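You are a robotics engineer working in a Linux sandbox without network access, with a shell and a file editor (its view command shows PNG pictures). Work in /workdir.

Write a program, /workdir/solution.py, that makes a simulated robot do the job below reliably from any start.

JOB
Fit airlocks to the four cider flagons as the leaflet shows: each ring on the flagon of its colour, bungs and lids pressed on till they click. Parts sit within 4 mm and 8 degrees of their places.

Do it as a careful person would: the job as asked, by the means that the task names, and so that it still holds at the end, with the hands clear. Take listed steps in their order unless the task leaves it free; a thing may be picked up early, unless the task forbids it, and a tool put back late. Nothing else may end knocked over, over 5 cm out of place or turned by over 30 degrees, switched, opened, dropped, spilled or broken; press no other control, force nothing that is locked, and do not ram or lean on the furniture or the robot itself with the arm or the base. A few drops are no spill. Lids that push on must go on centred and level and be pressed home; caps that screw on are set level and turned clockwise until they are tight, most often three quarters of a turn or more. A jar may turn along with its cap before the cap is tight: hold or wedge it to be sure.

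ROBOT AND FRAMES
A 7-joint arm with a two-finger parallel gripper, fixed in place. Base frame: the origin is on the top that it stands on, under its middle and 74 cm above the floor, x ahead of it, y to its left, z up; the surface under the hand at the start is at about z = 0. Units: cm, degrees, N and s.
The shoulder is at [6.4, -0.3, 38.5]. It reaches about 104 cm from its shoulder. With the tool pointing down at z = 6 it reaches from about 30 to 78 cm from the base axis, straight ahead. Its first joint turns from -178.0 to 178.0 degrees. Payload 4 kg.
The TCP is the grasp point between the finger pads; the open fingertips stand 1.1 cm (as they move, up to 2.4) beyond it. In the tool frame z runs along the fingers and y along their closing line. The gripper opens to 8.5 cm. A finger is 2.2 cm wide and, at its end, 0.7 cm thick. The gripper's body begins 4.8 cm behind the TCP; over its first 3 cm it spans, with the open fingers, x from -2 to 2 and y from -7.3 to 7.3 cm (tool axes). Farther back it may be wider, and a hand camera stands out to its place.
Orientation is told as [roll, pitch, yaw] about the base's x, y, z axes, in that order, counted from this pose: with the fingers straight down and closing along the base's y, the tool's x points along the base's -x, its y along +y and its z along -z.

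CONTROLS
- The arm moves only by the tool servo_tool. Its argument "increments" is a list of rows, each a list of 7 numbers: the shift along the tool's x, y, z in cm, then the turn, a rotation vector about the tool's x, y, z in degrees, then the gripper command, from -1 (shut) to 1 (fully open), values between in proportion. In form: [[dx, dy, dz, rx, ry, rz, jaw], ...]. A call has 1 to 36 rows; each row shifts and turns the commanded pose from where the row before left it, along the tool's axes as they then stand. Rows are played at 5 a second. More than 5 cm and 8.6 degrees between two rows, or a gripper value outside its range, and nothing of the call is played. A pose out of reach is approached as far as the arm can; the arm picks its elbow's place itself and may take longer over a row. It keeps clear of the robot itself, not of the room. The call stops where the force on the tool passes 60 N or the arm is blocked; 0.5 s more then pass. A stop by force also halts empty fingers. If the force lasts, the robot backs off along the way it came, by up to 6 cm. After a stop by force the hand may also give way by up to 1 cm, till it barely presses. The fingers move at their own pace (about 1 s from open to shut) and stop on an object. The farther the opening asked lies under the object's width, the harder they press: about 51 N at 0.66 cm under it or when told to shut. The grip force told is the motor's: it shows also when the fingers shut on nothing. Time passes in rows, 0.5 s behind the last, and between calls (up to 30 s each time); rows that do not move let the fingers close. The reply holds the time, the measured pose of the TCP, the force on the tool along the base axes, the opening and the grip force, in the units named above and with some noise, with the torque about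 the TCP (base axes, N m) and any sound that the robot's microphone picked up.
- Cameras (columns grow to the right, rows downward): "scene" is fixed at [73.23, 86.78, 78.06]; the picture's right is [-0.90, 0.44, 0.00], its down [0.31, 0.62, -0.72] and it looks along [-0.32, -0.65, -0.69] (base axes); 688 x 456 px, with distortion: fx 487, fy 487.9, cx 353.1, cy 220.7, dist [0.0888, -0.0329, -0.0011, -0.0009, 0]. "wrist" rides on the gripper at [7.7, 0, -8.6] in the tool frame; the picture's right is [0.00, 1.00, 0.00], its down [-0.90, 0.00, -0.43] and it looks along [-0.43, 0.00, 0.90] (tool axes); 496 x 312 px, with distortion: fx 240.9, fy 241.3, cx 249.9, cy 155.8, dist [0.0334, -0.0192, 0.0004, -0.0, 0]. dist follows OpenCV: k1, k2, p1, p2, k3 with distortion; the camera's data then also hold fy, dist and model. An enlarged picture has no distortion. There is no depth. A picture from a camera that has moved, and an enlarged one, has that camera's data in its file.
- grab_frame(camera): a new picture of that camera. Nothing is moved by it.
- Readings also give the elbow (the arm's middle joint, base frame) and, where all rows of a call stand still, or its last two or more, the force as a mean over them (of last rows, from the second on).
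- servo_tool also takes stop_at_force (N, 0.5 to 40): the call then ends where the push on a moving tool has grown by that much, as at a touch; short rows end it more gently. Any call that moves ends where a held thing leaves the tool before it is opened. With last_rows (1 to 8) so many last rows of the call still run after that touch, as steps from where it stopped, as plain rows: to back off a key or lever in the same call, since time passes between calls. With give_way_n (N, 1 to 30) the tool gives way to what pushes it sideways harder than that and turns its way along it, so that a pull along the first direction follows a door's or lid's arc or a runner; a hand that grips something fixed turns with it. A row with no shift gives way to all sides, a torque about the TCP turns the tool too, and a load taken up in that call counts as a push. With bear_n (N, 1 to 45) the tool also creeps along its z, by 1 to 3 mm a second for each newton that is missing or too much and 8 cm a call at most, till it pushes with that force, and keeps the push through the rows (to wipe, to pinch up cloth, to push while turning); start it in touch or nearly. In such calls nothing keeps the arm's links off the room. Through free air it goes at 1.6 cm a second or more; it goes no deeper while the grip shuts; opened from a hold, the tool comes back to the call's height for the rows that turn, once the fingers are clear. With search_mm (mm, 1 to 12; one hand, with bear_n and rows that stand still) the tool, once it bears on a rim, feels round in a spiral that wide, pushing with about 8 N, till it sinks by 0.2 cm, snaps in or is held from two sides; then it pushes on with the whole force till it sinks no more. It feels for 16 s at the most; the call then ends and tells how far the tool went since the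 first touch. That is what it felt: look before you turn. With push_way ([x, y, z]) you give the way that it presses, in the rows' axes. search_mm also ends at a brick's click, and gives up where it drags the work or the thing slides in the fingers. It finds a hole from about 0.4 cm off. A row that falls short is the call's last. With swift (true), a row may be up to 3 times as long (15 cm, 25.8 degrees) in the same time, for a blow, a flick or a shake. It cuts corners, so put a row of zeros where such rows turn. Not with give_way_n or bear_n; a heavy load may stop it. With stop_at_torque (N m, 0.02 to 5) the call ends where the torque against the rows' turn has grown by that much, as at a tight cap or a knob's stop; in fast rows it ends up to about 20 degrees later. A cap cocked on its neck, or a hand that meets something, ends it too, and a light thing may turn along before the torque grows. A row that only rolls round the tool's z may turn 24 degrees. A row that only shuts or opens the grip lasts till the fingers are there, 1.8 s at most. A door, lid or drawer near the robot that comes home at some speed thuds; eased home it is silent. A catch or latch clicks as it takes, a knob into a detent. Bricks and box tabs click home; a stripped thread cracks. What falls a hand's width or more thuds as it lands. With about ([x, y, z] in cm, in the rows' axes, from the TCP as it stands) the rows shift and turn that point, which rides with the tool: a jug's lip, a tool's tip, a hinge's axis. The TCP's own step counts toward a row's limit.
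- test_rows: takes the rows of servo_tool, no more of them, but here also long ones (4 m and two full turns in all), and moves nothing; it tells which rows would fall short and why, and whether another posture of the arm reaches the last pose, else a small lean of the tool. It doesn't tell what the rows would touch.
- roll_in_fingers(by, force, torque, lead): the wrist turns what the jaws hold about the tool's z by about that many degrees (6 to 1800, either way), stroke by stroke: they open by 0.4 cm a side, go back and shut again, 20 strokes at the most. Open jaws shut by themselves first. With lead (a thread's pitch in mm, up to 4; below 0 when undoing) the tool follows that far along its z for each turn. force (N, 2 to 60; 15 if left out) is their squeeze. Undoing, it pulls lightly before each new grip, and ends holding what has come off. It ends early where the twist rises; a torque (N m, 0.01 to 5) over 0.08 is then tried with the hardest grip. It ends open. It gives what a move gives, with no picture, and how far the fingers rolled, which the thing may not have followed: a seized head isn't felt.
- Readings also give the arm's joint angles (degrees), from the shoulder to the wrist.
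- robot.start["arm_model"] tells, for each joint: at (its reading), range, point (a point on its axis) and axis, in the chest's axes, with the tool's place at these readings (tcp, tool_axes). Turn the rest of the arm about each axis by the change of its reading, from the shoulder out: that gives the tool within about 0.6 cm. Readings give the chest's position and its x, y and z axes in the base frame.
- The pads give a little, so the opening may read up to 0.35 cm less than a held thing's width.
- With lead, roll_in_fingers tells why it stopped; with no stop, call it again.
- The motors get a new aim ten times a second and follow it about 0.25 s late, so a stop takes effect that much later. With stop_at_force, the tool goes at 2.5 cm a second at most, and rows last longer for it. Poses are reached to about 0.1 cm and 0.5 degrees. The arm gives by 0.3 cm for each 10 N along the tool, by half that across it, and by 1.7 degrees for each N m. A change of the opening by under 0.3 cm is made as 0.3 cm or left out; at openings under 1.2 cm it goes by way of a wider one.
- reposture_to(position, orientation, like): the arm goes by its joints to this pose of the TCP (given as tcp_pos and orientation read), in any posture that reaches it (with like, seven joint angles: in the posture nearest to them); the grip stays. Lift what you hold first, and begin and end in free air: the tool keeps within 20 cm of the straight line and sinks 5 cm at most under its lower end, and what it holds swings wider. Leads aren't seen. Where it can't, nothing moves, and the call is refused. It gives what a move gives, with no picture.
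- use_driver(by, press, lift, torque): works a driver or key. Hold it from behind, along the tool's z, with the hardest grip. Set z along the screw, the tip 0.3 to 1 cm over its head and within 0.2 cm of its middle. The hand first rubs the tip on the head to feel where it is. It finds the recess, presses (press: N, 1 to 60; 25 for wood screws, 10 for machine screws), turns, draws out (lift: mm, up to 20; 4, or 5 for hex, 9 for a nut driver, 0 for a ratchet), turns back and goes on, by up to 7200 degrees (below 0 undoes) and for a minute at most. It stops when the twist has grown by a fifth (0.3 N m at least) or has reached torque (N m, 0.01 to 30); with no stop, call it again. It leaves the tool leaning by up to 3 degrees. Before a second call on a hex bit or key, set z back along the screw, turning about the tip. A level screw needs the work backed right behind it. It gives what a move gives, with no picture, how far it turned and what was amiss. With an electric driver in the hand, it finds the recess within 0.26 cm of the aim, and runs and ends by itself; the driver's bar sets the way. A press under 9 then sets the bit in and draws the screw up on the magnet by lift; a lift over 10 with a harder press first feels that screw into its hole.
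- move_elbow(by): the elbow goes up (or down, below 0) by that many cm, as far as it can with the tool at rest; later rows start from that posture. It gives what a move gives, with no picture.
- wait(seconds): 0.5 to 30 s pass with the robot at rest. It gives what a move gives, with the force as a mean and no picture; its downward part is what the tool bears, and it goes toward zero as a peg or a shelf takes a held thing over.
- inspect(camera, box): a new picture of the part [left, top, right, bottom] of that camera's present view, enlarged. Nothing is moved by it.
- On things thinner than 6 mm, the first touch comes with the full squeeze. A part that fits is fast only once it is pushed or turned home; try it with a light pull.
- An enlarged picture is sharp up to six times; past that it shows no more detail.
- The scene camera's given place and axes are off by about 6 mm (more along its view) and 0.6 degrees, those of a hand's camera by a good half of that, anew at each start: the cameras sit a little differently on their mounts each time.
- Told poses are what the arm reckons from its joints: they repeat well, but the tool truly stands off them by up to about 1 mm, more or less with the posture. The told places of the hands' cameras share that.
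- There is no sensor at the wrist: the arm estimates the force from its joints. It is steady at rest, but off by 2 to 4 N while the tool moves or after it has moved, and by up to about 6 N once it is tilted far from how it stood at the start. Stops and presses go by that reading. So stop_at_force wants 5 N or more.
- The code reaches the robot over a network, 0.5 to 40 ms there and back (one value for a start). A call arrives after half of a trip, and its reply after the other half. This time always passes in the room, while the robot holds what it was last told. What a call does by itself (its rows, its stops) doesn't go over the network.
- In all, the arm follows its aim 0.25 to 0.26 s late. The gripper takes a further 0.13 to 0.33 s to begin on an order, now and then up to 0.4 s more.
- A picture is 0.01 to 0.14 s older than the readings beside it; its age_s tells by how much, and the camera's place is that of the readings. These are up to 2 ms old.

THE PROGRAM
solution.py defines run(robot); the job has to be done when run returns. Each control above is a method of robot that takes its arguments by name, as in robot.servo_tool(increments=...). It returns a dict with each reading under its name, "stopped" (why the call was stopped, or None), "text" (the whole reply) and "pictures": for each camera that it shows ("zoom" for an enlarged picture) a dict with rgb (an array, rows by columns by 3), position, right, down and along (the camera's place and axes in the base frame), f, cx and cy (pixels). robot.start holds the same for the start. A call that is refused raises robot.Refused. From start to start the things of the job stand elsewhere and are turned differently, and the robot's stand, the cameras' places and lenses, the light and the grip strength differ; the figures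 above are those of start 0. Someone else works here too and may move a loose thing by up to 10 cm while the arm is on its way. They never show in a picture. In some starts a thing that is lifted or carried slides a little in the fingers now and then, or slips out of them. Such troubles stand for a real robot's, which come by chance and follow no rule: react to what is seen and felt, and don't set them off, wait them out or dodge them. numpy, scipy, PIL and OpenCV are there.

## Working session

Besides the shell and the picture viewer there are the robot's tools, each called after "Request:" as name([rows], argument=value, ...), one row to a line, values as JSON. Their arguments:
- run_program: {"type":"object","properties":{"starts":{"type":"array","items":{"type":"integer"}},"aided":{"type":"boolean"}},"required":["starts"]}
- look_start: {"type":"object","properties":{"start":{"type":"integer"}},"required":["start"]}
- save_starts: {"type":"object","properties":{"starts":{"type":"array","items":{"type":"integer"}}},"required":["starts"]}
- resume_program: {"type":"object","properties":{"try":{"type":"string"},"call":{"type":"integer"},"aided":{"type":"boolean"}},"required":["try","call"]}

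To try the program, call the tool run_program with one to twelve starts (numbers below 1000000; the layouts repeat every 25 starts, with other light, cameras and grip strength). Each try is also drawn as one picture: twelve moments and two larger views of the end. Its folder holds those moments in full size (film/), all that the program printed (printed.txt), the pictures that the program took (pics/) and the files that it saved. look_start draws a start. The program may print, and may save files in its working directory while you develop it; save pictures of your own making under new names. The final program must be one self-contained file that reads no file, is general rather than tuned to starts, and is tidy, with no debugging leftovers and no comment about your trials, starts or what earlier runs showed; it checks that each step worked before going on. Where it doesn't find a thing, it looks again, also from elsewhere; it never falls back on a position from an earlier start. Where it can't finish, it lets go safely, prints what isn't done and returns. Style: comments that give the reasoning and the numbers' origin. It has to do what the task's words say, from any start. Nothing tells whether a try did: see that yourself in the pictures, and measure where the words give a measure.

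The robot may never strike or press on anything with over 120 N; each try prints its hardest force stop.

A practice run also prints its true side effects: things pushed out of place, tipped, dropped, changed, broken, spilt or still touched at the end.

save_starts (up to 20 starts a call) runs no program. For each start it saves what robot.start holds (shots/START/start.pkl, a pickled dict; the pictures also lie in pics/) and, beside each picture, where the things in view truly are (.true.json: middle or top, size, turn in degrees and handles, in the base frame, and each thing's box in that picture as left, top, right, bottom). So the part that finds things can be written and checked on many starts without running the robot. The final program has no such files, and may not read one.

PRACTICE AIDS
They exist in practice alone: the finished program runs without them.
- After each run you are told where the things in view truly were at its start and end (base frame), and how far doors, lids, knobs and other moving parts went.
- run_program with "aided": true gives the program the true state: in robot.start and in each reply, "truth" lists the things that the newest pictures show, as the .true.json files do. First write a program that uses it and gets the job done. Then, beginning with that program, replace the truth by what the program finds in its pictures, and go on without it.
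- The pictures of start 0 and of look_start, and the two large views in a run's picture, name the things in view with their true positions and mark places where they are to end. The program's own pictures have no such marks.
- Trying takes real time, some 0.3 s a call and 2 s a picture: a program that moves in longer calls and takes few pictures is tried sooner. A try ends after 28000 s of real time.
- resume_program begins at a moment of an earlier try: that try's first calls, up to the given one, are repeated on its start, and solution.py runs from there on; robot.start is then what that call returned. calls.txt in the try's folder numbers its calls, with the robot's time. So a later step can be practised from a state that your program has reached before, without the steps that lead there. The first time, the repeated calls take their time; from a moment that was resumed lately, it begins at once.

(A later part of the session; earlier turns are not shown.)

```bash
cd /workdir && cat src/0_head.py src/1_shapes.py src/2_arm.py
```

```text
"""Fit airlocks to four cider flagons: rings, bungs, cups, bells and lids, in the leaflet's order.

The scene camera gives the rough layout; the hand's camera, once its mount is measured, gives the places. Each
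part is measured from over it, again in the fingers and against its flagon, set on by feel, pressed till it clicks
if it is a bung or a lid, and looked at where it sits. A part that is moved or slips out is sought and taken anew.

Lengths are in cm, angles in degrees and forces in N; places are in the base frame unless named otherwise.
"""
from contextlib import suppress
from dataclasses import dataclass, field, replace
from itertools import compress, permutations, product

import cv2
import numpy as np
from scipy import ndimage
from scipy.optimize import least_squares
from scipy.spatial.transform import Rotation

UP = np.array([0.0, 0.0, 1.0])
TOOL_DOWN = np.diag([-1.0, 1.0, -1.0])  # the tool's axes at orientation [0, 0, 0]


class Trouble(Exception):
    """A step didn't work; its text says what was seen or felt."""


def unit(v):
    """One or many vectors, scaled to length 1."""
    return v / np.maximum(np.linalg.norm(v, axis=-1, keepdims=True), 1e-9)


def turn(axis, degrees):
    """Rotation matrices about 'x', 'y' or 'z'; degrees may be an array."""
    a = np.radians(np.asarray(degrees, float))
    i, j = {"x": (1, 2), "y": (2, 0), "z": (0, 1)}[axis]
    m = np.zeros(a.shape + (3, 3)) + np.eye(3)
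    m[..., i, i] = m[..., j, j] = np.cos(a)
    m[..., j, i], m[..., i, j] = np.sin(a), -np.sin(a)
    return m


def rotation(vector):
    """The rotation matrix for a rotation vector in degrees."""
    return Rotation.from_rotvec(vector, degrees=True).as_matrix()


def tool_axes(yaw, tilt):
    """The tool with a level closing line; a tilt above 0 points the fingers away from the camera's side."""
    return turn("z", yaw) @ turn("y", -np.asarray(tilt, float)) @ TOOL_DOWN


def swing(a, b):
    """The smallest rotation that takes direction a to direction b."""
    return Rotation.align_vectors([b], [a])[0].as_matrix()


def angle_between(a, b):
    """The angle between two directions."""
    return float(np.degrees(np.arccos(np.clip(unit(a) @ unit(b), -1, 1))))


def across(axis):
    """Two unit vectors square to the axis and to each other."""
    first = unit(np.cross(UP if abs(axis[2]) < 0.9 else [0.0, 1.0, 0.0], axis))
    return first, np.cross(axis, first)


def circles(rings, count):
    """Points on level circles (radius, z) round the z axis, count on each."""
    a = np.linspace(0, 2 * np.pi, count, endpoint=False)
    return np.vstack([np.c_[radius * np.cos(a), radius * np.sin(a), np.full(count, z)] for radius, z in rings])


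def grid(*values):
    """All combinations of the values, as one flat array for each."""
    return [g.ravel() for g in np.meshgrid(*values, indexing="ij")]


# ---------------------------------------------------------------------------------------------------------
# The things. All measures come from pictures of the hand's camera, taken from several sides.
# ---------------------------------------------------------------------------------------------------------

@dataclass(frozen=True, eq=False)
class Shape:
    """A round thing, with z counted along its axis from its foot."""
    name: str
    radius: float
    height: float
    rims: tuple  # sharp circular edges: (radius, z)
    walls: tuple = ()  # cylinders whose flanks show: (radius, from z, to z); the fingers take the first
    opaque: tuple = ()  # what hides edges: (inner radius, outer radius, from z, to z)
    colours: tuple = ()  # those that it comes in
    marks: tuple = ()  # circles that show its colour from above: (radius, z)
    fallen_marks: tuple = ()  # the same for when it lies and for when it is upside down, if those are others
    badge: tuple = ()  # circles through a pattern by its top, where the outline doesn't tell top from foot
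    plainness: float = 0.8  # the score that its edges usually get
    tilts: tuple = (0, 90, 180)  # the angles from upright at which it can rest on the bench
    reach: float = 0.0  # the z down to which the fingers may go without being in the way when it is fitted
    squeeze: float = 0.55  # this far under its width the fingers press with 25 N: firm, and no harm to thin plastic
    entry: float = 0.0  # the height over the bench at which its foot meets what takes it
    release: float = 0.0  # ... at which it is let go
    seat: float = 0.0  # ... and at which it is home

    @property
    def mouth(self):
        """Only the edges of its top."""
        return replace(self, rims=tuple(rim for rim in self.rims if rim[1] > self.height - 0.3), walls=())


RING_COLOURS = ("red", "blue", "yellow", "green")
RING = Shape("ring", 2.7, 1.2, rims=((2.7, 1.15), (2.7, 0.04), (2.06, 1.05), (2.06, 0.16)),
             walls=((2.7, 0, 1.2),), opaque=((2.06, 2.7, 0, 1.2),), colours=RING_COLOURS, marks=((2.4, 0.9),),
             tilts=(0, 90),  # it is the same either way up
             reach=0.25, entry=12.7, release=10.45, seat=10.45)
BUNG = Shape("bung", 1.8, 2.9, rims=((1.8, 2.87), (1.8, 1.76), (0.73, 2.9), (0.52, 2.7), (1.27, 0.05)),
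             walls=((1.8, 1.75, 2.9), (1.36, 0.3, 1.75)), opaque=((0.74, 1.8, 1.75, 2.9), (0.52, 1.3, 0, 2.7)),
             colours=("orange",), marks=((1.25, 2.7),),
             tilts=(0, 71, 180),  # on its side it rests on its collar and its plug
             reach=1.95, squeeze=0.8, entry=12.7, release=11.1, seat=10.97)
CUP = Shape("cup", 1.7, 7.8, rims=((1.7, 7.78), (1.43, 7.7), (1.7, 2.68), (0.54, 6.26), (0.45, 0.05)),
            walls=((1.7, 2.7, 7.8), (0.5, 0.1, 2.7)),
            opaque=((-1, 1.7, 2.7, 3.0), (1.43, 1.7, 2.7, 7.7), (-1, 0.47, 0.05, 6.2)),
            colours=("clear",), marks=((0.1, 1.3), (1.2, 3.5), (1.2, 5.3), (1.2, 7.2)), plainness=0.65,
            reach=4.6, entry=13.87, release=11.2, seat=11.2)
BELL = Shape("bell", 1.065, 3.3, rims=((1.065, 3.17), (1.065, 0.02), (0.88, 0), (0.76, 0.12)),
             walls=((1.065, 0, 3.3),), opaque=((-1, 1.065, 0.12, 3.17), (0.88, 1.065, 0, 3.17)), colours=("white",),
             marks=((0.55, 3.3),), fallen_marks=(((0.4, 0.9), (0.4, 2.4)), ((0.95, 0),)),
             badge=((1.065, 2.92), (1.065, 2.975), (1.065, 3.03)),  # a dark seam
             plainness=0.7, reach=1.95, entry=19.0, release=17.25, seat=14.65)
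LID = Shape("lid", 2.055, 1.3, rims=((1.93, 1.3), (2.055, 1.18), (2.055, 0.06), (1.9, 0)),
            walls=((2.055, 0, 1.3),), opaque=((-1, 2.055, 0, 1.18), (-1, 1.93, 0, 1.3)),
            colours=("dark",), marks=((1.5, 0.9),),
            badge=((0.82, 1.3), (0.9, 1.3), (0.98, 1.3)),  # six light dots
            reach=0.25, entry=19.0, release=18.4, seat=18.25)
PARTS = (RING, BUNG, CUP, BELL, LID)  # in the leaflet's order

NECK_TOP = 12.7
NECK = Shape("neck", 1.9, NECK_TOP, rims=((1.88, NECK_TOP), (1.55, NECK_TOP), (1.39, NECK_TOP - 0.17)),
             opaque=((1.5, 1.88, 10, NECK_TOP - 0.1),))
FLAGON_RADIUS, FLAGON_PITCH = 4.3, 9.5
BAND = (3.9, 7.65)  # a circle just inside the coloured band: its radius and height
TRAY = np.array([19.7, 5.25, 3.65])  # half its length, half its width, and its height
TRAY_FOOT = np.array([19.7, 5.6, 1.1])
BLOCK_TOP = 3.05
BLOCK = [(x, y, BLOCK_TOP) for x, y in ((-5.95, -5.95), (5.95, -5.95), (5.95, 5.95), (-5.95, 5.95))]
LEAFLET = [(-21, 0, 0.1), (21, 0, 0.1), (21, -15.1, 26.3), (-21, -15.1, 26.3)]  # it faces +y and leans back by 30


# ---------------------------------------------------------------------------------------------------------
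# The arm: reach, bulk and motion
# ---------------------------------------------------------------------------------------------------------

# From the robot's arm_model with all joints at zero; the links' 1 cm side steps are left out.
SHOULDER = np.array([6.0, 0.0, 38.5])
UPPER_ARM, FOREARM, WRIST_TO_TCP = 42.08, 31.43, 30.95
# The joints' ranges less a reserve, which covers those side steps and the last corrections.
JOINT_LOW = np.array([-165, -120, -1, 14, -91, -110, -163])
JOINT_HIGH = np.array([165, 120, 1, 140, 91, 110, 163])
ARM_REACH = 104
FULL_OPENING = 8.5


def posture(pos, axes):
    """Joint angles, with the elbow up and the wrist not flipped, for one or many poses of the tool."""
    wrist = pos - WRIST_TO_TCP * axes[..., 2] - SHOULDER
    reach = np.linalg.norm(wrist, axis=-1)
    bend = np.arccos(np.clip((reach ** 2 - UPPER_ARM ** 2 - FOREARM ** 2) / (2 * UPPER_ARM * FOREARM), -1, 1))
    lean = np.arccos(wrist[..., 2] / reach) - np.arctan2(FOREARM * np.sin(bend), UPPER_ARM + FOREARM * np.cos(bend))
    q1, q2, q4 = np.degrees([np.arctan2(wrist[..., 1], wrist[..., 0]), lean, bend])
    m = np.swapaxes(turn("z", q1) @ turn("y", q2 + q4), -1, -2) @ axes @ turn("z", 180)
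    side = np.where(m[..., 0, 2] < 0, -1, 1)
    q5 = -np.degrees(np.arctan2(side * m[..., 1, 2], side * m[..., 0, 2]))
    q6 = side * np.degrees(np.arccos(np.clip(m[..., 2, 2], -1, 1)))
    q7 = -np.degrees(np.arctan2(side * m[..., 2, 1], -side * m[..., 2, 0]))
    return np.stack([q1, q2, 0 * q1, q4, q5, q6, q7], -1)


def reachable(q):
    """Which postures keep all joints within their ranges."""
    return ((q > JOINT_LOW) & (q < JOINT_HIGH)).all(-1)


def tool_pose(q):
    """The inverse of posture()."""
    upper = turn("z", q[..., 0]) @ turn("y", q[..., 1])
    fore = upper @ turn("y", q[..., 3])
    axes = fore @ turn("z", -q[..., 4]) @ turn("y", q[..., 5]) @ turn("z", 180 - q[..., 6])
    return SHOULDER + UPPER_ARM * upper[..., 2] + FOREARM * fore[..., 2] + WRIST_TO_TCP * axes[..., 2], axes


def fingertip(opening):
    """How far the tips stand beyond the TCP: the fingers swing on 5.75 cm links, from 1.1 (open) to 2.4."""
    return 1.1 + np.sqrt(5.75 ** 2 - (opening / 2 - 0.55) ** 2) - 4.4


def finger_balls(opening):
    """Balls (x, y, z, radius) that fill both fingers with their links, in the tool frame."""
    tip, y = fingertip(opening), opening / 2
    balls = [(x, y + r, tip - back, r) for x in (-0.8, 0, 0.8)
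             for back, r in ((0.3, 0.36), (0.9, 0.4), (1.6, 0.5), (2.4, 0.6), (3.2, 0.65))]
    knuckle = np.array([y + 2.6, tip - 5.1])
    crank = np.array([5.5 + opening / 12, -6.4 - opening / 3.7])
    joint, hub = np.array([y + 0.9, tip - 4.3]), np.array([1.3, -7.7])
    for a, b in ((knuckle, crank), (joint, hub), (joint, knuckle)):
        balls += [(x, *(a + (b - a) * t), 0.9) for x in (-1.2, 1.2) for t in (0, 0.33, 0.67, 1)]
    balls = np.array(balls)
    return np.vstack([balls, balls * [1, -1, 1, 1]])


# The rest of the hand as measured in the scene camera, with 0.5 cm to spare: the palm and the wrist, the camera
# on its bracket, the wide module behind it, and the box on the other side.
HAND_BALLS = np.array(
    [(0, y, -8.3, 2.7) for y in (-2, 0, 2)] + [(0, 0, z, 4.7) for z in (-12, -15, -18, -21, -24)]
    + [(0, 0, -30, 7.0), (8.2, 0, -9.7, 2.7), (5.3, 0, -11, 1.6)]
    + [(5.6, y, -15.7, 2.9) for y in (-2.7, 0, 2.7)] + [(-4.9, 0, z, 2.5) for z in (-9.1, -10.8)])


class Obstacles:
    """Upright cylinders (x, y, radius, bottom, top) and boxes (middle, axes, half sizes)."""

    def __init__(self, cylinders=(), boxes=()):
        self.cylinders, self.boxes = list(cylinders), list(boxes)

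    def __add__(self, other):
        return Obstacles(self.cylinders + other.cylinders, self.boxes + other.boxes)

    def grown(self, by):
        """The same, larger on all sides."""
        return Obstacles([np.add(c, [0, 0, by, -by, by]) for c in self.cylinders],
                         [(middle, axes, half + by) for middle, axes, half in self.boxes])

    def distances(self, points):
        """From each point to each obstacle; below 0 inside one."""
        x, y, radius, bottom, top = np.reshape(self.cylinders, (-1, 5)).T
        side = np.hypot(points[..., :1] - x, points[..., 1:2] - y) - radius
        end = np.abs(points[..., 2:] - (top + bottom) / 2) - (top - bottom) / 2
        found = [np.where((side > 0) & (end > 0), np.hypot(side, end), np.maximum(side, end))]
        for middle, axes, half in self.boxes:
            over = np.abs((points - middle) @ axes) - half
            found.append((np.linalg.norm(np.maximum(over, 0), axis=-1) + np.minimum(over.max(-1), 0))[..., None])
        return np.concatenate(found, -1)

    def distance(self, points):
        """From each point to the nearest obstacle."""
        return self.distances(points).min(-1, initial=99.0)

    def near(self, points, reach):
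        """Those that come within reach of the points."""
        close = self.distances(points.reshape(-1, 3)).min(0) < reach
        return Obstacles(compress(self.cylinders, close), compress(self.boxes, close[len(self.cylinders):]))

    def hide(self, eye, points):
        """Which of the points are hidden from the eye."""
        middle = points.mean(0)
        steps = np.arange(0.6, min(36, np.linalg.norm(eye - middle) - 3), 0.9)[:, None]
        sight = middle + unit(eye - middle) * np.r_[[[0]], steps]
        about = self.near(sight, np.linalg.norm(points - middle, axis=1).max() + 1)
        return (about.distance(points[:, None] + unit(eye - points)[:, None] * steps) < 0).any(-1)

    def clearance(self, pos, axes, opening, load=None):
        """The gap round the hand, its load (balls in the tool frame) and the forearm, for one or many poses.

        The bench counts for the hand's body only: how low the fingers go is the business of the grasp.
        """
        fingers = finger_balls(opening)
        balls = np.vstack([HAND_BALLS, fingers] if load is None else [HAND_BALLS, fingers, load])
        middles = pos[..., None, :] + balls[:, :3] @ np.swapaxes(axes, -1, -2)
        body, count = middles[..., :len(HAND_BALLS), :], len(HAND_BALLS)
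        gap = (np.minimum(self.distance(body), body[..., 2]) - HAND_BALLS[:, 3]).min(-1)
        small = self.near(pos, 17).distance(middles[..., count:, :]) - balls[count:, 3]
        gap = np.minimum(gap, small.min(-1))
        q = posture(pos, axes)
        back = -(turn("z", q[..., 0]) @ turn("y", q[..., 1] + q[..., 3]))[..., None, :, 2]
        forearm = (pos - WRIST_TO_TCP * axes[..., 2])[..., None, :] + back * np.arange(6.0, 32, 6)[:, None]
        return np.minimum(gap, (self.distance(forearm) - 6.0).min(-1))


# The robot's own stand, measured in the scene camera: the pedestal, the arm's column, the mast and the plate.
STAND = Obstacles([(0, 0, 9.8, 0, 6), (6, 0, 5.0, 9, 44), (-5.4, 17, 3.5, 9, 150), (-5.4, 17, 5.5, 9, 11.5)],
                  [(np.array([0.5, 3.2, 7.8]), np.eye(3), np.array([10.7, 18.0, 2.0]))])


class Arm:
    """Moves the robot, and keeps its last readings."""

    def __init__(self, robot):
        self.robot = robot
        self.opening = FULL_OPENING  # as last asked for
        self.load = None  # balls round what is held, in the tool frame
        self.clicks = 0
        self.wary = False  # whether the hand has met something where the air seemed free
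        self.read(robot.start)
        self.aim = (self.pos, self.axes)  # the commanded pose, from which the next row starts

    def read(self, reply):
        """Takes in the readings of a reply, and counts the clicks that were heard."""
        self.reply = reply
        self.pos = np.array(reply["tcp_pos"], float)
        self.axes = Rotation.from_euler("xyz", reply["orientation"], degrees=True).as_matrix() @ TOOL_DOWN
        self.width = float(reply["grip_width"])
        self.force = np.array(reply["ft_force"], float)
        self.clicks += any(line.startswith("heard") and ("snap" in line or "click" in line)
                           for line in reply.get("text", "").splitlines())
        return reply

    @property
    def grips(self):
        """Whether something keeps the fingers from the opening that they were asked for."""
        return self.width > self.opening + 0.12 and self.reply["finger_force"] > 3

    def follow(self, poses, step=3.0, rest=2, **options):
        """Goes through the poses in straight lines and rests; returns why the robot stopped, if it did."""
        rows, (pos, axes) = [], self.aim
        for goal, goal_axes in poses:  # a row may shift by 5 cm and turn by 8.6 degrees, and a call may have 36
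            by = Rotation.from_matrix(axes.T @ goal_axes).as_rotvec(degrees=True)
            count = int(np.ceil(max(np.linalg.norm(goal - pos) / step, np.linalg.norm(by) / 8, 0.1)))
            for _ in range(count):
                rows.append([*(axes.T @ (goal - pos) / count), *(by / count)])
                axes = axes @ rotation(by / count)
            pos = goal
        rows = [[*map(float, row), 2 * self.opening / FULL_OPENING - 1] for row in rows + [[0] * 6] * rest]
        for first in range(0, len(rows), 36):
            if self.read(self.robot.servo_tool(increments=rows[first:first + 36], **options))["stopped"]:
                break
        self.aim = (self.pos, self.axes) if self.reply["stopped"] or "bear_n" in options else (pos, axes)
        if self.load is not None and not self.grips:
            self.load = None
            raise Trouble("the part has left the fingers")
        return self.reply["stopped"]

    def line(self, pos, axes=None, **options):
        """Goes straight to one pose."""
        return self.follow([(pos, self.aim[1] if axes is None else axes)], **options)

    def off(self, pos, axes):
        """How far the tool is from a pose, with a turn counted by what it does 6 cm from the TCP."""
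        return np.linalg.norm(self.pos - pos) + 6 * Rotation.from_matrix(self.axes.T @ axes).magnitude()

    def settle(self, pos, axes, within):
        """Goes to a pose in free air, and makes up for what the joints' friction leaves of the way."""
        self.line(pos, axes)
        for _ in range(2):
            if self.off(pos, axes) > within:
                self.aim = (self.pos, self.axes)
                self.line(pos, axes)

    def grip(self, opening):
        """Opens or shuts the fingers, and gives them the time that it takes."""
        self.opening, self.load = float(np.clip(opening, 0, FULL_OPENING)), None
        self.follow([], rest=6)

    def feel_down(self, force):
        """Bears down on what is under the load, feels round for its hole, and pushes it in with that force."""
        self.follow([], bear_n=force, search_mm=3, push_way=(-UP @ self.axes).tolist())

    @staticmethod
    def raised(pos, axes, height):
        """The posture for this pose lifted to a height, and drawn in or out as far as the reach asks."""
        out = unit((pos - SHOULDER) * [1, 1, 0])
        shifts = np.array(sorted(np.arange(-24.0, 25, 2), key=abs))
        q = posture(pos + UP * max(height - pos[2], 0) + shifts[:, None] * out, axes + np.zeros((len(shifts), 3, 3)))
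        start = posture(pos, axes)
        q[np.abs(q[:, 6] - start[6]) > 70, 4:] = start[4:]  # rather than flip over, the wrist stays as it is
        return q[np.argmax(reachable(q))]

    def route(self, pos, axes, obstacles, detours=(), spare=3.0):
        """Poses from here to there that keep clear with that much to spare, or None.

        The way is straight in the joints' angles, which keeps every joint off its ends. It leads by the first of
        the detours (lists of postures) that is clear; else directly, or over what is in the way, higher and higher.
        """
        opening = max(self.width, self.opening)
        ends = obstacles.clearance(np.array([self.pos, pos]), np.array([self.axes, axes]), opening, self.load)
        ups = [self.raised(self.pos, self.axes, z) for z in range(16, 47, 6)]
        downs = [self.raised(pos, axes, z) for z in range(16, 47, 6)]
        overs = [ups[:i + 1] + downs[i::-1] for i in range(len(ups))]
        for between in (*detours, [], *overs):
            stations = [posture(self.pos, self.axes), *between, posture(pos, axes)]
            way, heights = [stations[0]], [self.pos[2]]
            for a, b in zip(stations, stations[1:]):
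                count = int(np.ceil(np.abs((b - a) * [1, 1, 1, 1, 0.4, 0.5, 0.35]).max() / 2.2 - 1e-3))
                way += list(np.linspace(a, b, count + 1)[1:])
                heights += list(np.linspace(heights[-1], tool_pose(b)[0][2], count + 1)[1:])
            places, turns = tool_pose(np.array(way))
            # Such a way hangs between its stations. That is made up for, as far as the joints' reserve allows.
            places[:, 2] += np.clip(heights - places[:, 2], 0, 4)
            # Near its ends, only as much room is asked for as the ends themselves have.
            away = np.linalg.norm(places[:, None] - [self.pos, pos], axis=-1)
            need = np.minimum((ends - 0.15 + 0.017 * spare ** 2 * away).min(1), spare)
            if (obstacles.clearance(places, turns, opening, self.load) >= need).all():
                return list(zip(places[1:], turns[1:])) + [(pos, axes)]
        return None

    def fly(self, pos, axes, obstacles, detours=()):
        """Follows a clear way to a pose, and tells whether there was one.

        The arm cuts corners the more the faster it goes, so it takes a narrow way slowly. Once it has met
        something, it feels its way; 15 N is well over what the force reading drifts by.
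        """
        for spare, step in ((3.0, 4.5), (1.0, 1.2)):
            poses = self.route(pos, axes, obstacles, detours, spare)
            if poses:
                note('narrow',pos) if spare < 2 else 0
                care = {"stop_at_force": 15} if self.wary else {}
                self.wary |= bool(self.follow(poses, step=step, rest=3, **care))
                return True
        return False

    def travel(self, pos, axes, obstacles, detours=()):
        """Goes to a pose in free air and comes to rest there; if that fails, it tries anew from high up."""
        for attempt in range(3):
            if attempt:
                self.straighten(obstacles)
            if not self.fly(pos, axes, obstacles, () if attempt else detours):
                if attempt:
                    raise Trouble("there is no clear way for the hand")
            elif not self.reply["stopped"] and self.off(pos, axes) > 0.5:
                self.aim = (self.pos, self.axes)
                self.fly(pos, axes, obstacles)
            if self.off(pos, axes) < 1.0:
                return
        raise Trouble("the arm doesn't reach its pose")

    def straighten(self, obstacles):
        """Rises over everything and takes the posture that the planning counts on."""
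        pos, axes = tool_pose(self.raised(self.pos, self.axes, 42))
        if np.linalg.norm(pos - self.pos) > 0.5 and not self.fly(pos, axes, obstacles):
            self.line(pos, axes, step=0.5, stop_at_force=10)
        now = np.degrees(np.arctan2(self.pos[1], self.pos[0] - SHOULDER[0]))
        for bearing, yaw in product((now, now / 2, 0), (180, 120, 240)):  # away from the mast, if need be
            pos, axes = turn("z", bearing) @ [42.0, 0, 0] + [SHOULDER[0], 0, 42], tool_axes(bearing + yaw, 0)
            angles = Rotation.from_matrix(axes @ TOOL_DOWN).as_euler("xyz", degrees=True)
            with suppress(self.robot.Refused):
                self.read(self.robot.reposture_to(position=pos.tolist(), orientation=angles.tolist(),
                                                  like=posture(pos, axes).tolist()))
                self.aim = (self.pos, self.axes)
                return
        raise Trouble("the arm can't change its posture")
```

```bash
cd /workdir && cat src/6_plan.py; cat dev/probe.py; cat dev/build.sh dev/final.sh
```

```text
# ---------------------------------------------------------------------------------------------------------
# Grasps. The fingers close across a part's wall, so a grasp is told by one angle: the slant of the fingers
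# against the part's axis. The same slant has to suit both where the part lies and where it goes.
# ---------------------------------------------------------------------------------------------------------

OVER_ALL = CUP.height + 2.0  # over this height the fingers and their load meet no loose part
SPINS = np.arange(0, 360, 7.5)


@dataclass
class Reach:
    """A pose of the tool at a part, and the straight way by which the hand comes and goes."""
    cost: float
    pos: np.ndarray
    axes: np.ndarray
    back: np.ndarray  # from pos to the other end of that way
    opening: float
    spin: float


def holds(part):
    """The ways to hold a part: each the part as it would sit in the tool frame, and a cost."""
    shape, found = part.shape, []
    radius, low, high = shape.walls[0]
    for slant, aside in product(np.arange(-180, 180, 7.5), (0, -0.5, 0.5)):
        tilt, sine = abs(abs(slant) - part.tilt), np.sin(np.radians(slant))
        if tilt > 65 or aside * sine > 0.01:
            continue
        # The pads are 2.2 wide: a slanted one is set back till its leading corner is where a straight one ends,
        # and reaches 0.85 past the part's axis. Where room is short, they may hold it up to 0.5 off their middle.
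        z = shape.reach + 1.1 * abs(sine) if abs(slant) <= 90 else min(high - 0.25, low + 3) - 1.1 * abs(sine)
        axes = tool_axes(0, slant)
        pos = np.array([0.85 * sine + aside, 0, z]) - fingertip(2 * radius) * axes[:, 2]
        held = replace(part.moved(np.zeros(3), UP), span=2 * radius).held(pos, axes)
        x, _, z = (held.origin + np.arange(low + 0.05, high - 0.1, 0.05)[:, None] * held.axis).T
        touch = 0.05 * ((np.abs(x) < 1.1) & (z < fingertip(held.span))).sum()  # the length of wall between the pads
        # Upright is best. With a slant above 0 the camera hangs low and sees the work flatly.
        cost = (slant / 30) ** 2 + (tilt / 30) ** 2 + max(slant, 0) / 25 + 0.02 * abs(slant) + 3 * abs(aside)
        if touch > 0.37:
            found.append((held, cost + 6 * max(0.8 - touch, 0)))
    return found


def makeshift_holds(part):
    """Holds that only serve to lift a lying part out of a tight spot: end to end, or a cup by its stem."""
    found = []
    for side, depth in product((1, -1), (0.6, 0.15)) if abs(part.axis[2]) < 0.5 else ():
        if part.shape is CUP:
            span, axis, z = 2 * CUP.walls[1][0], np.array([side, 0.0, 0.0]), 1.2
        else:
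            span, axis, z = part.shape.height, np.array([0.0, side, 0.0]), part.shape.height / 2
        origin = (fingertip(span) - depth) * UP - z * axis
        found.append((replace(part, origin=origin, axis=axis, span=span), 16 - 3 * depth))
    return found


def tool_poses(held, part, spins):
    """The poses of the tool that bring a held part to the pose of `part`, for each spin about its axis."""
    side = unit(np.cross([0.0, 1.0, 0.0] if abs(held.axis[1]) < 0.7 else UP, held.axis))
    axes = part.frame @ turn("z", spins) @ np.array([side, np.cross(held.axis, side), held.axis])
    return part.origin - axes @ held.origin, axes


def lowest_tip(pos, axes, opening):
    """The height of the fingertips' lowest corner."""
    corners = np.column_stack(grid([-1.1, 1.1], [-opening / 2 - 0.7, opening / 2 + 0.7], [fingertip(opening)]))
    return pos[..., 2] + (axes[..., 2, :] @ corners.T).min(-1)


def best_reach(held, part, obstacles, now, rise=None, spins=SPINS):
    """The best way to bring the hand to a part, or a held part to its place; None if there is none.

    The way leads straight up by `rise` if that is given, and up off the flagon for a part that sits on one; else
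    up or back along the fingers, over all parts.
    """
    width, shape = held.span, part.shape
    # The place of a part on a flagon has to be free. A loose part is where it is, and may lean on other things.
    overlap = 0.4 if rise else 1.2
    if not rise and part.middle[2] > OVER_ALL:
        rise = max(shape.entry - part.ground[2], 0) + 4.5
    pos, axes = tool_poses(held, part, spins)
    q = posture(pos, axes)
    fit = reachable(q) & (lowest_tip(pos, axes, width) > 0.12) & (lowest_tip(pos, axes, width + 1.2) > 0.12)
    pos, axes, q, spins = pos[fit], axes[fit], q[fit], np.array(spins)[fit]
    if not len(pos):
        return None
    # Near or past a straight wrist, or near a joint's end, small corrections need large turns of the joints.
    ease = (0.002 * np.abs(q - now).sum(1) + 0.06 * np.clip(20 - q[:, 5], 0, 30)
            + 0.05 * np.maximum(12 - np.minimum(q - JOINT_LOW, JOINT_HIGH - q)[:, [0, 1, 3, 4, 5, 6]].min(1), 0))
    ease += part.tries * (1 + np.sin(np.radians(3 * spins + 137 * part.tries))) / 2  # each new try from another side
    ways = [np.tile(UP, (len(pos), 1))] + ([] if rise else [-axes[..., 2]])
    best = None
    for way in ways:
        climb = rise or np.maximum(OVER_ALL - np.minimum(lowest_tip(pos, axes, width), part.ground[2]), 4.5)
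        back = way * (climb / np.maximum(way[:, 2], 0.35))[:, None]
        shifts = back[:, None] * np.linspace(0, 1, 8)[:, None] ** 1.5
        stops, turns = pos[:, None] + shifts, np.repeat(axes[:, None], 8, 1)
        # A part may stand as close to other things as it likes, so long as it doesn't get closer on its way.
        room = obstacles.near(part.middle, 20).distance(part.balls[:, :3] + shifts[:, :, None]).min(-1) - 0.5
        usable = ((room > np.minimum(room[:, :1] - 0.15, 0.4)).all(1) & (room[:, 0] > -overlap) & (way[:, 2] > 0.35)
                  & reachable(posture(stops, turns)).all(1))
        for spare in (2.0, 1.3, 0.8):
            least = ease + 1.5 * (2.0 - spare) + 0.2 * (1 - way[:, 2])
            left = np.flatnonzero(usable & (least < (best.cost if best else np.inf)))
            if len(left):
                gap = obstacles.clearance(stops[left], turns[left], width + spare).min(1)
                tightness = 2.5 * np.maximum(1.3 - gap, 0) + 12 * np.maximum(0.5 - gap, 0)
                cost = np.where(gap > 0.1, least[left] + tightness, np.inf)
                if cost.min() < (best.cost if best else np.inf):
                    i = left[cost.argmin()]
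                    best = Reach(cost.min(), pos[i], axes[i], back[i], width + spare, spins[i])
    return best


def best_grasp(part, choice, obstacles, now, onward):
    """The cost, the hold and the reach that are best for a part; onward(hold) is the cost of going on, or inf."""
    best = (np.inf, None, None)
    for held, cost in sorted(choice, key=lambda hold: hold[1]):
        if cost >= best[0]:
            break
        reach = best_reach(held, part, obstacles, now)
        if reach and cost + reach.cost < best[0]:
            best = min(best, (cost + reach.cost + onward(held), held, reach), key=lambda b: b[0])
    return best



def rows_to(arm,poses):
    rows=[]; pos,axes=arm.aim
    for g,ga in poses:
        rows.append([*map(float,axes.T@(g-pos)),*map(float,Rotation.from_matrix(axes.T@ga).as_rotvec(degrees=True)),0.5]); pos,axes=g,ga
    return rows
def run(robot):
    arm=Arm(robot); arm.opening=arm.width; p0,a0=arm.pos,arm.axes; goal=p0+a0[:,2]*12.0
    print(robot.start['arm_model']['joints'] if 0 else '', goal, posture(goal,a0), STAND.clearance(goal,a0,arm.width))
    print(robot.test_rows(increments=rows_to(arm,[(p0+a0[:,2]*k,a0) for k in (3,6,9,12)]))['text'][:900])
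    arm.line(p0+a0[:,2]*11,step=.5,stop_at_force=7); print([l for l in arm.reply['text'].split('\n') if l.split(':')[0] not in ('ft_force','chest position','chest axes','wrist_torque')])
    for dq in (3,): print(robot.move_elbow(by=8)['text'][:700])
#!/bin/bash
cd /workdir; cat src/[0-9]*.py "$@" > solution.py; python3 -m py_compile solution.py; cat src/[0-9]*.py > dev/sol.py
python3 dev/names.py solution.py
#!/bin/bash
cd /workdir; cat src/[0-9]*.py | grep -v '^ *note(' > solution.py; python3 -m py_compile solution.py
awk 'length>120 {print "long", FNR, length}' solution.py; grep -n 'note(' solution.py
python3 dev/names.py solution.py
```

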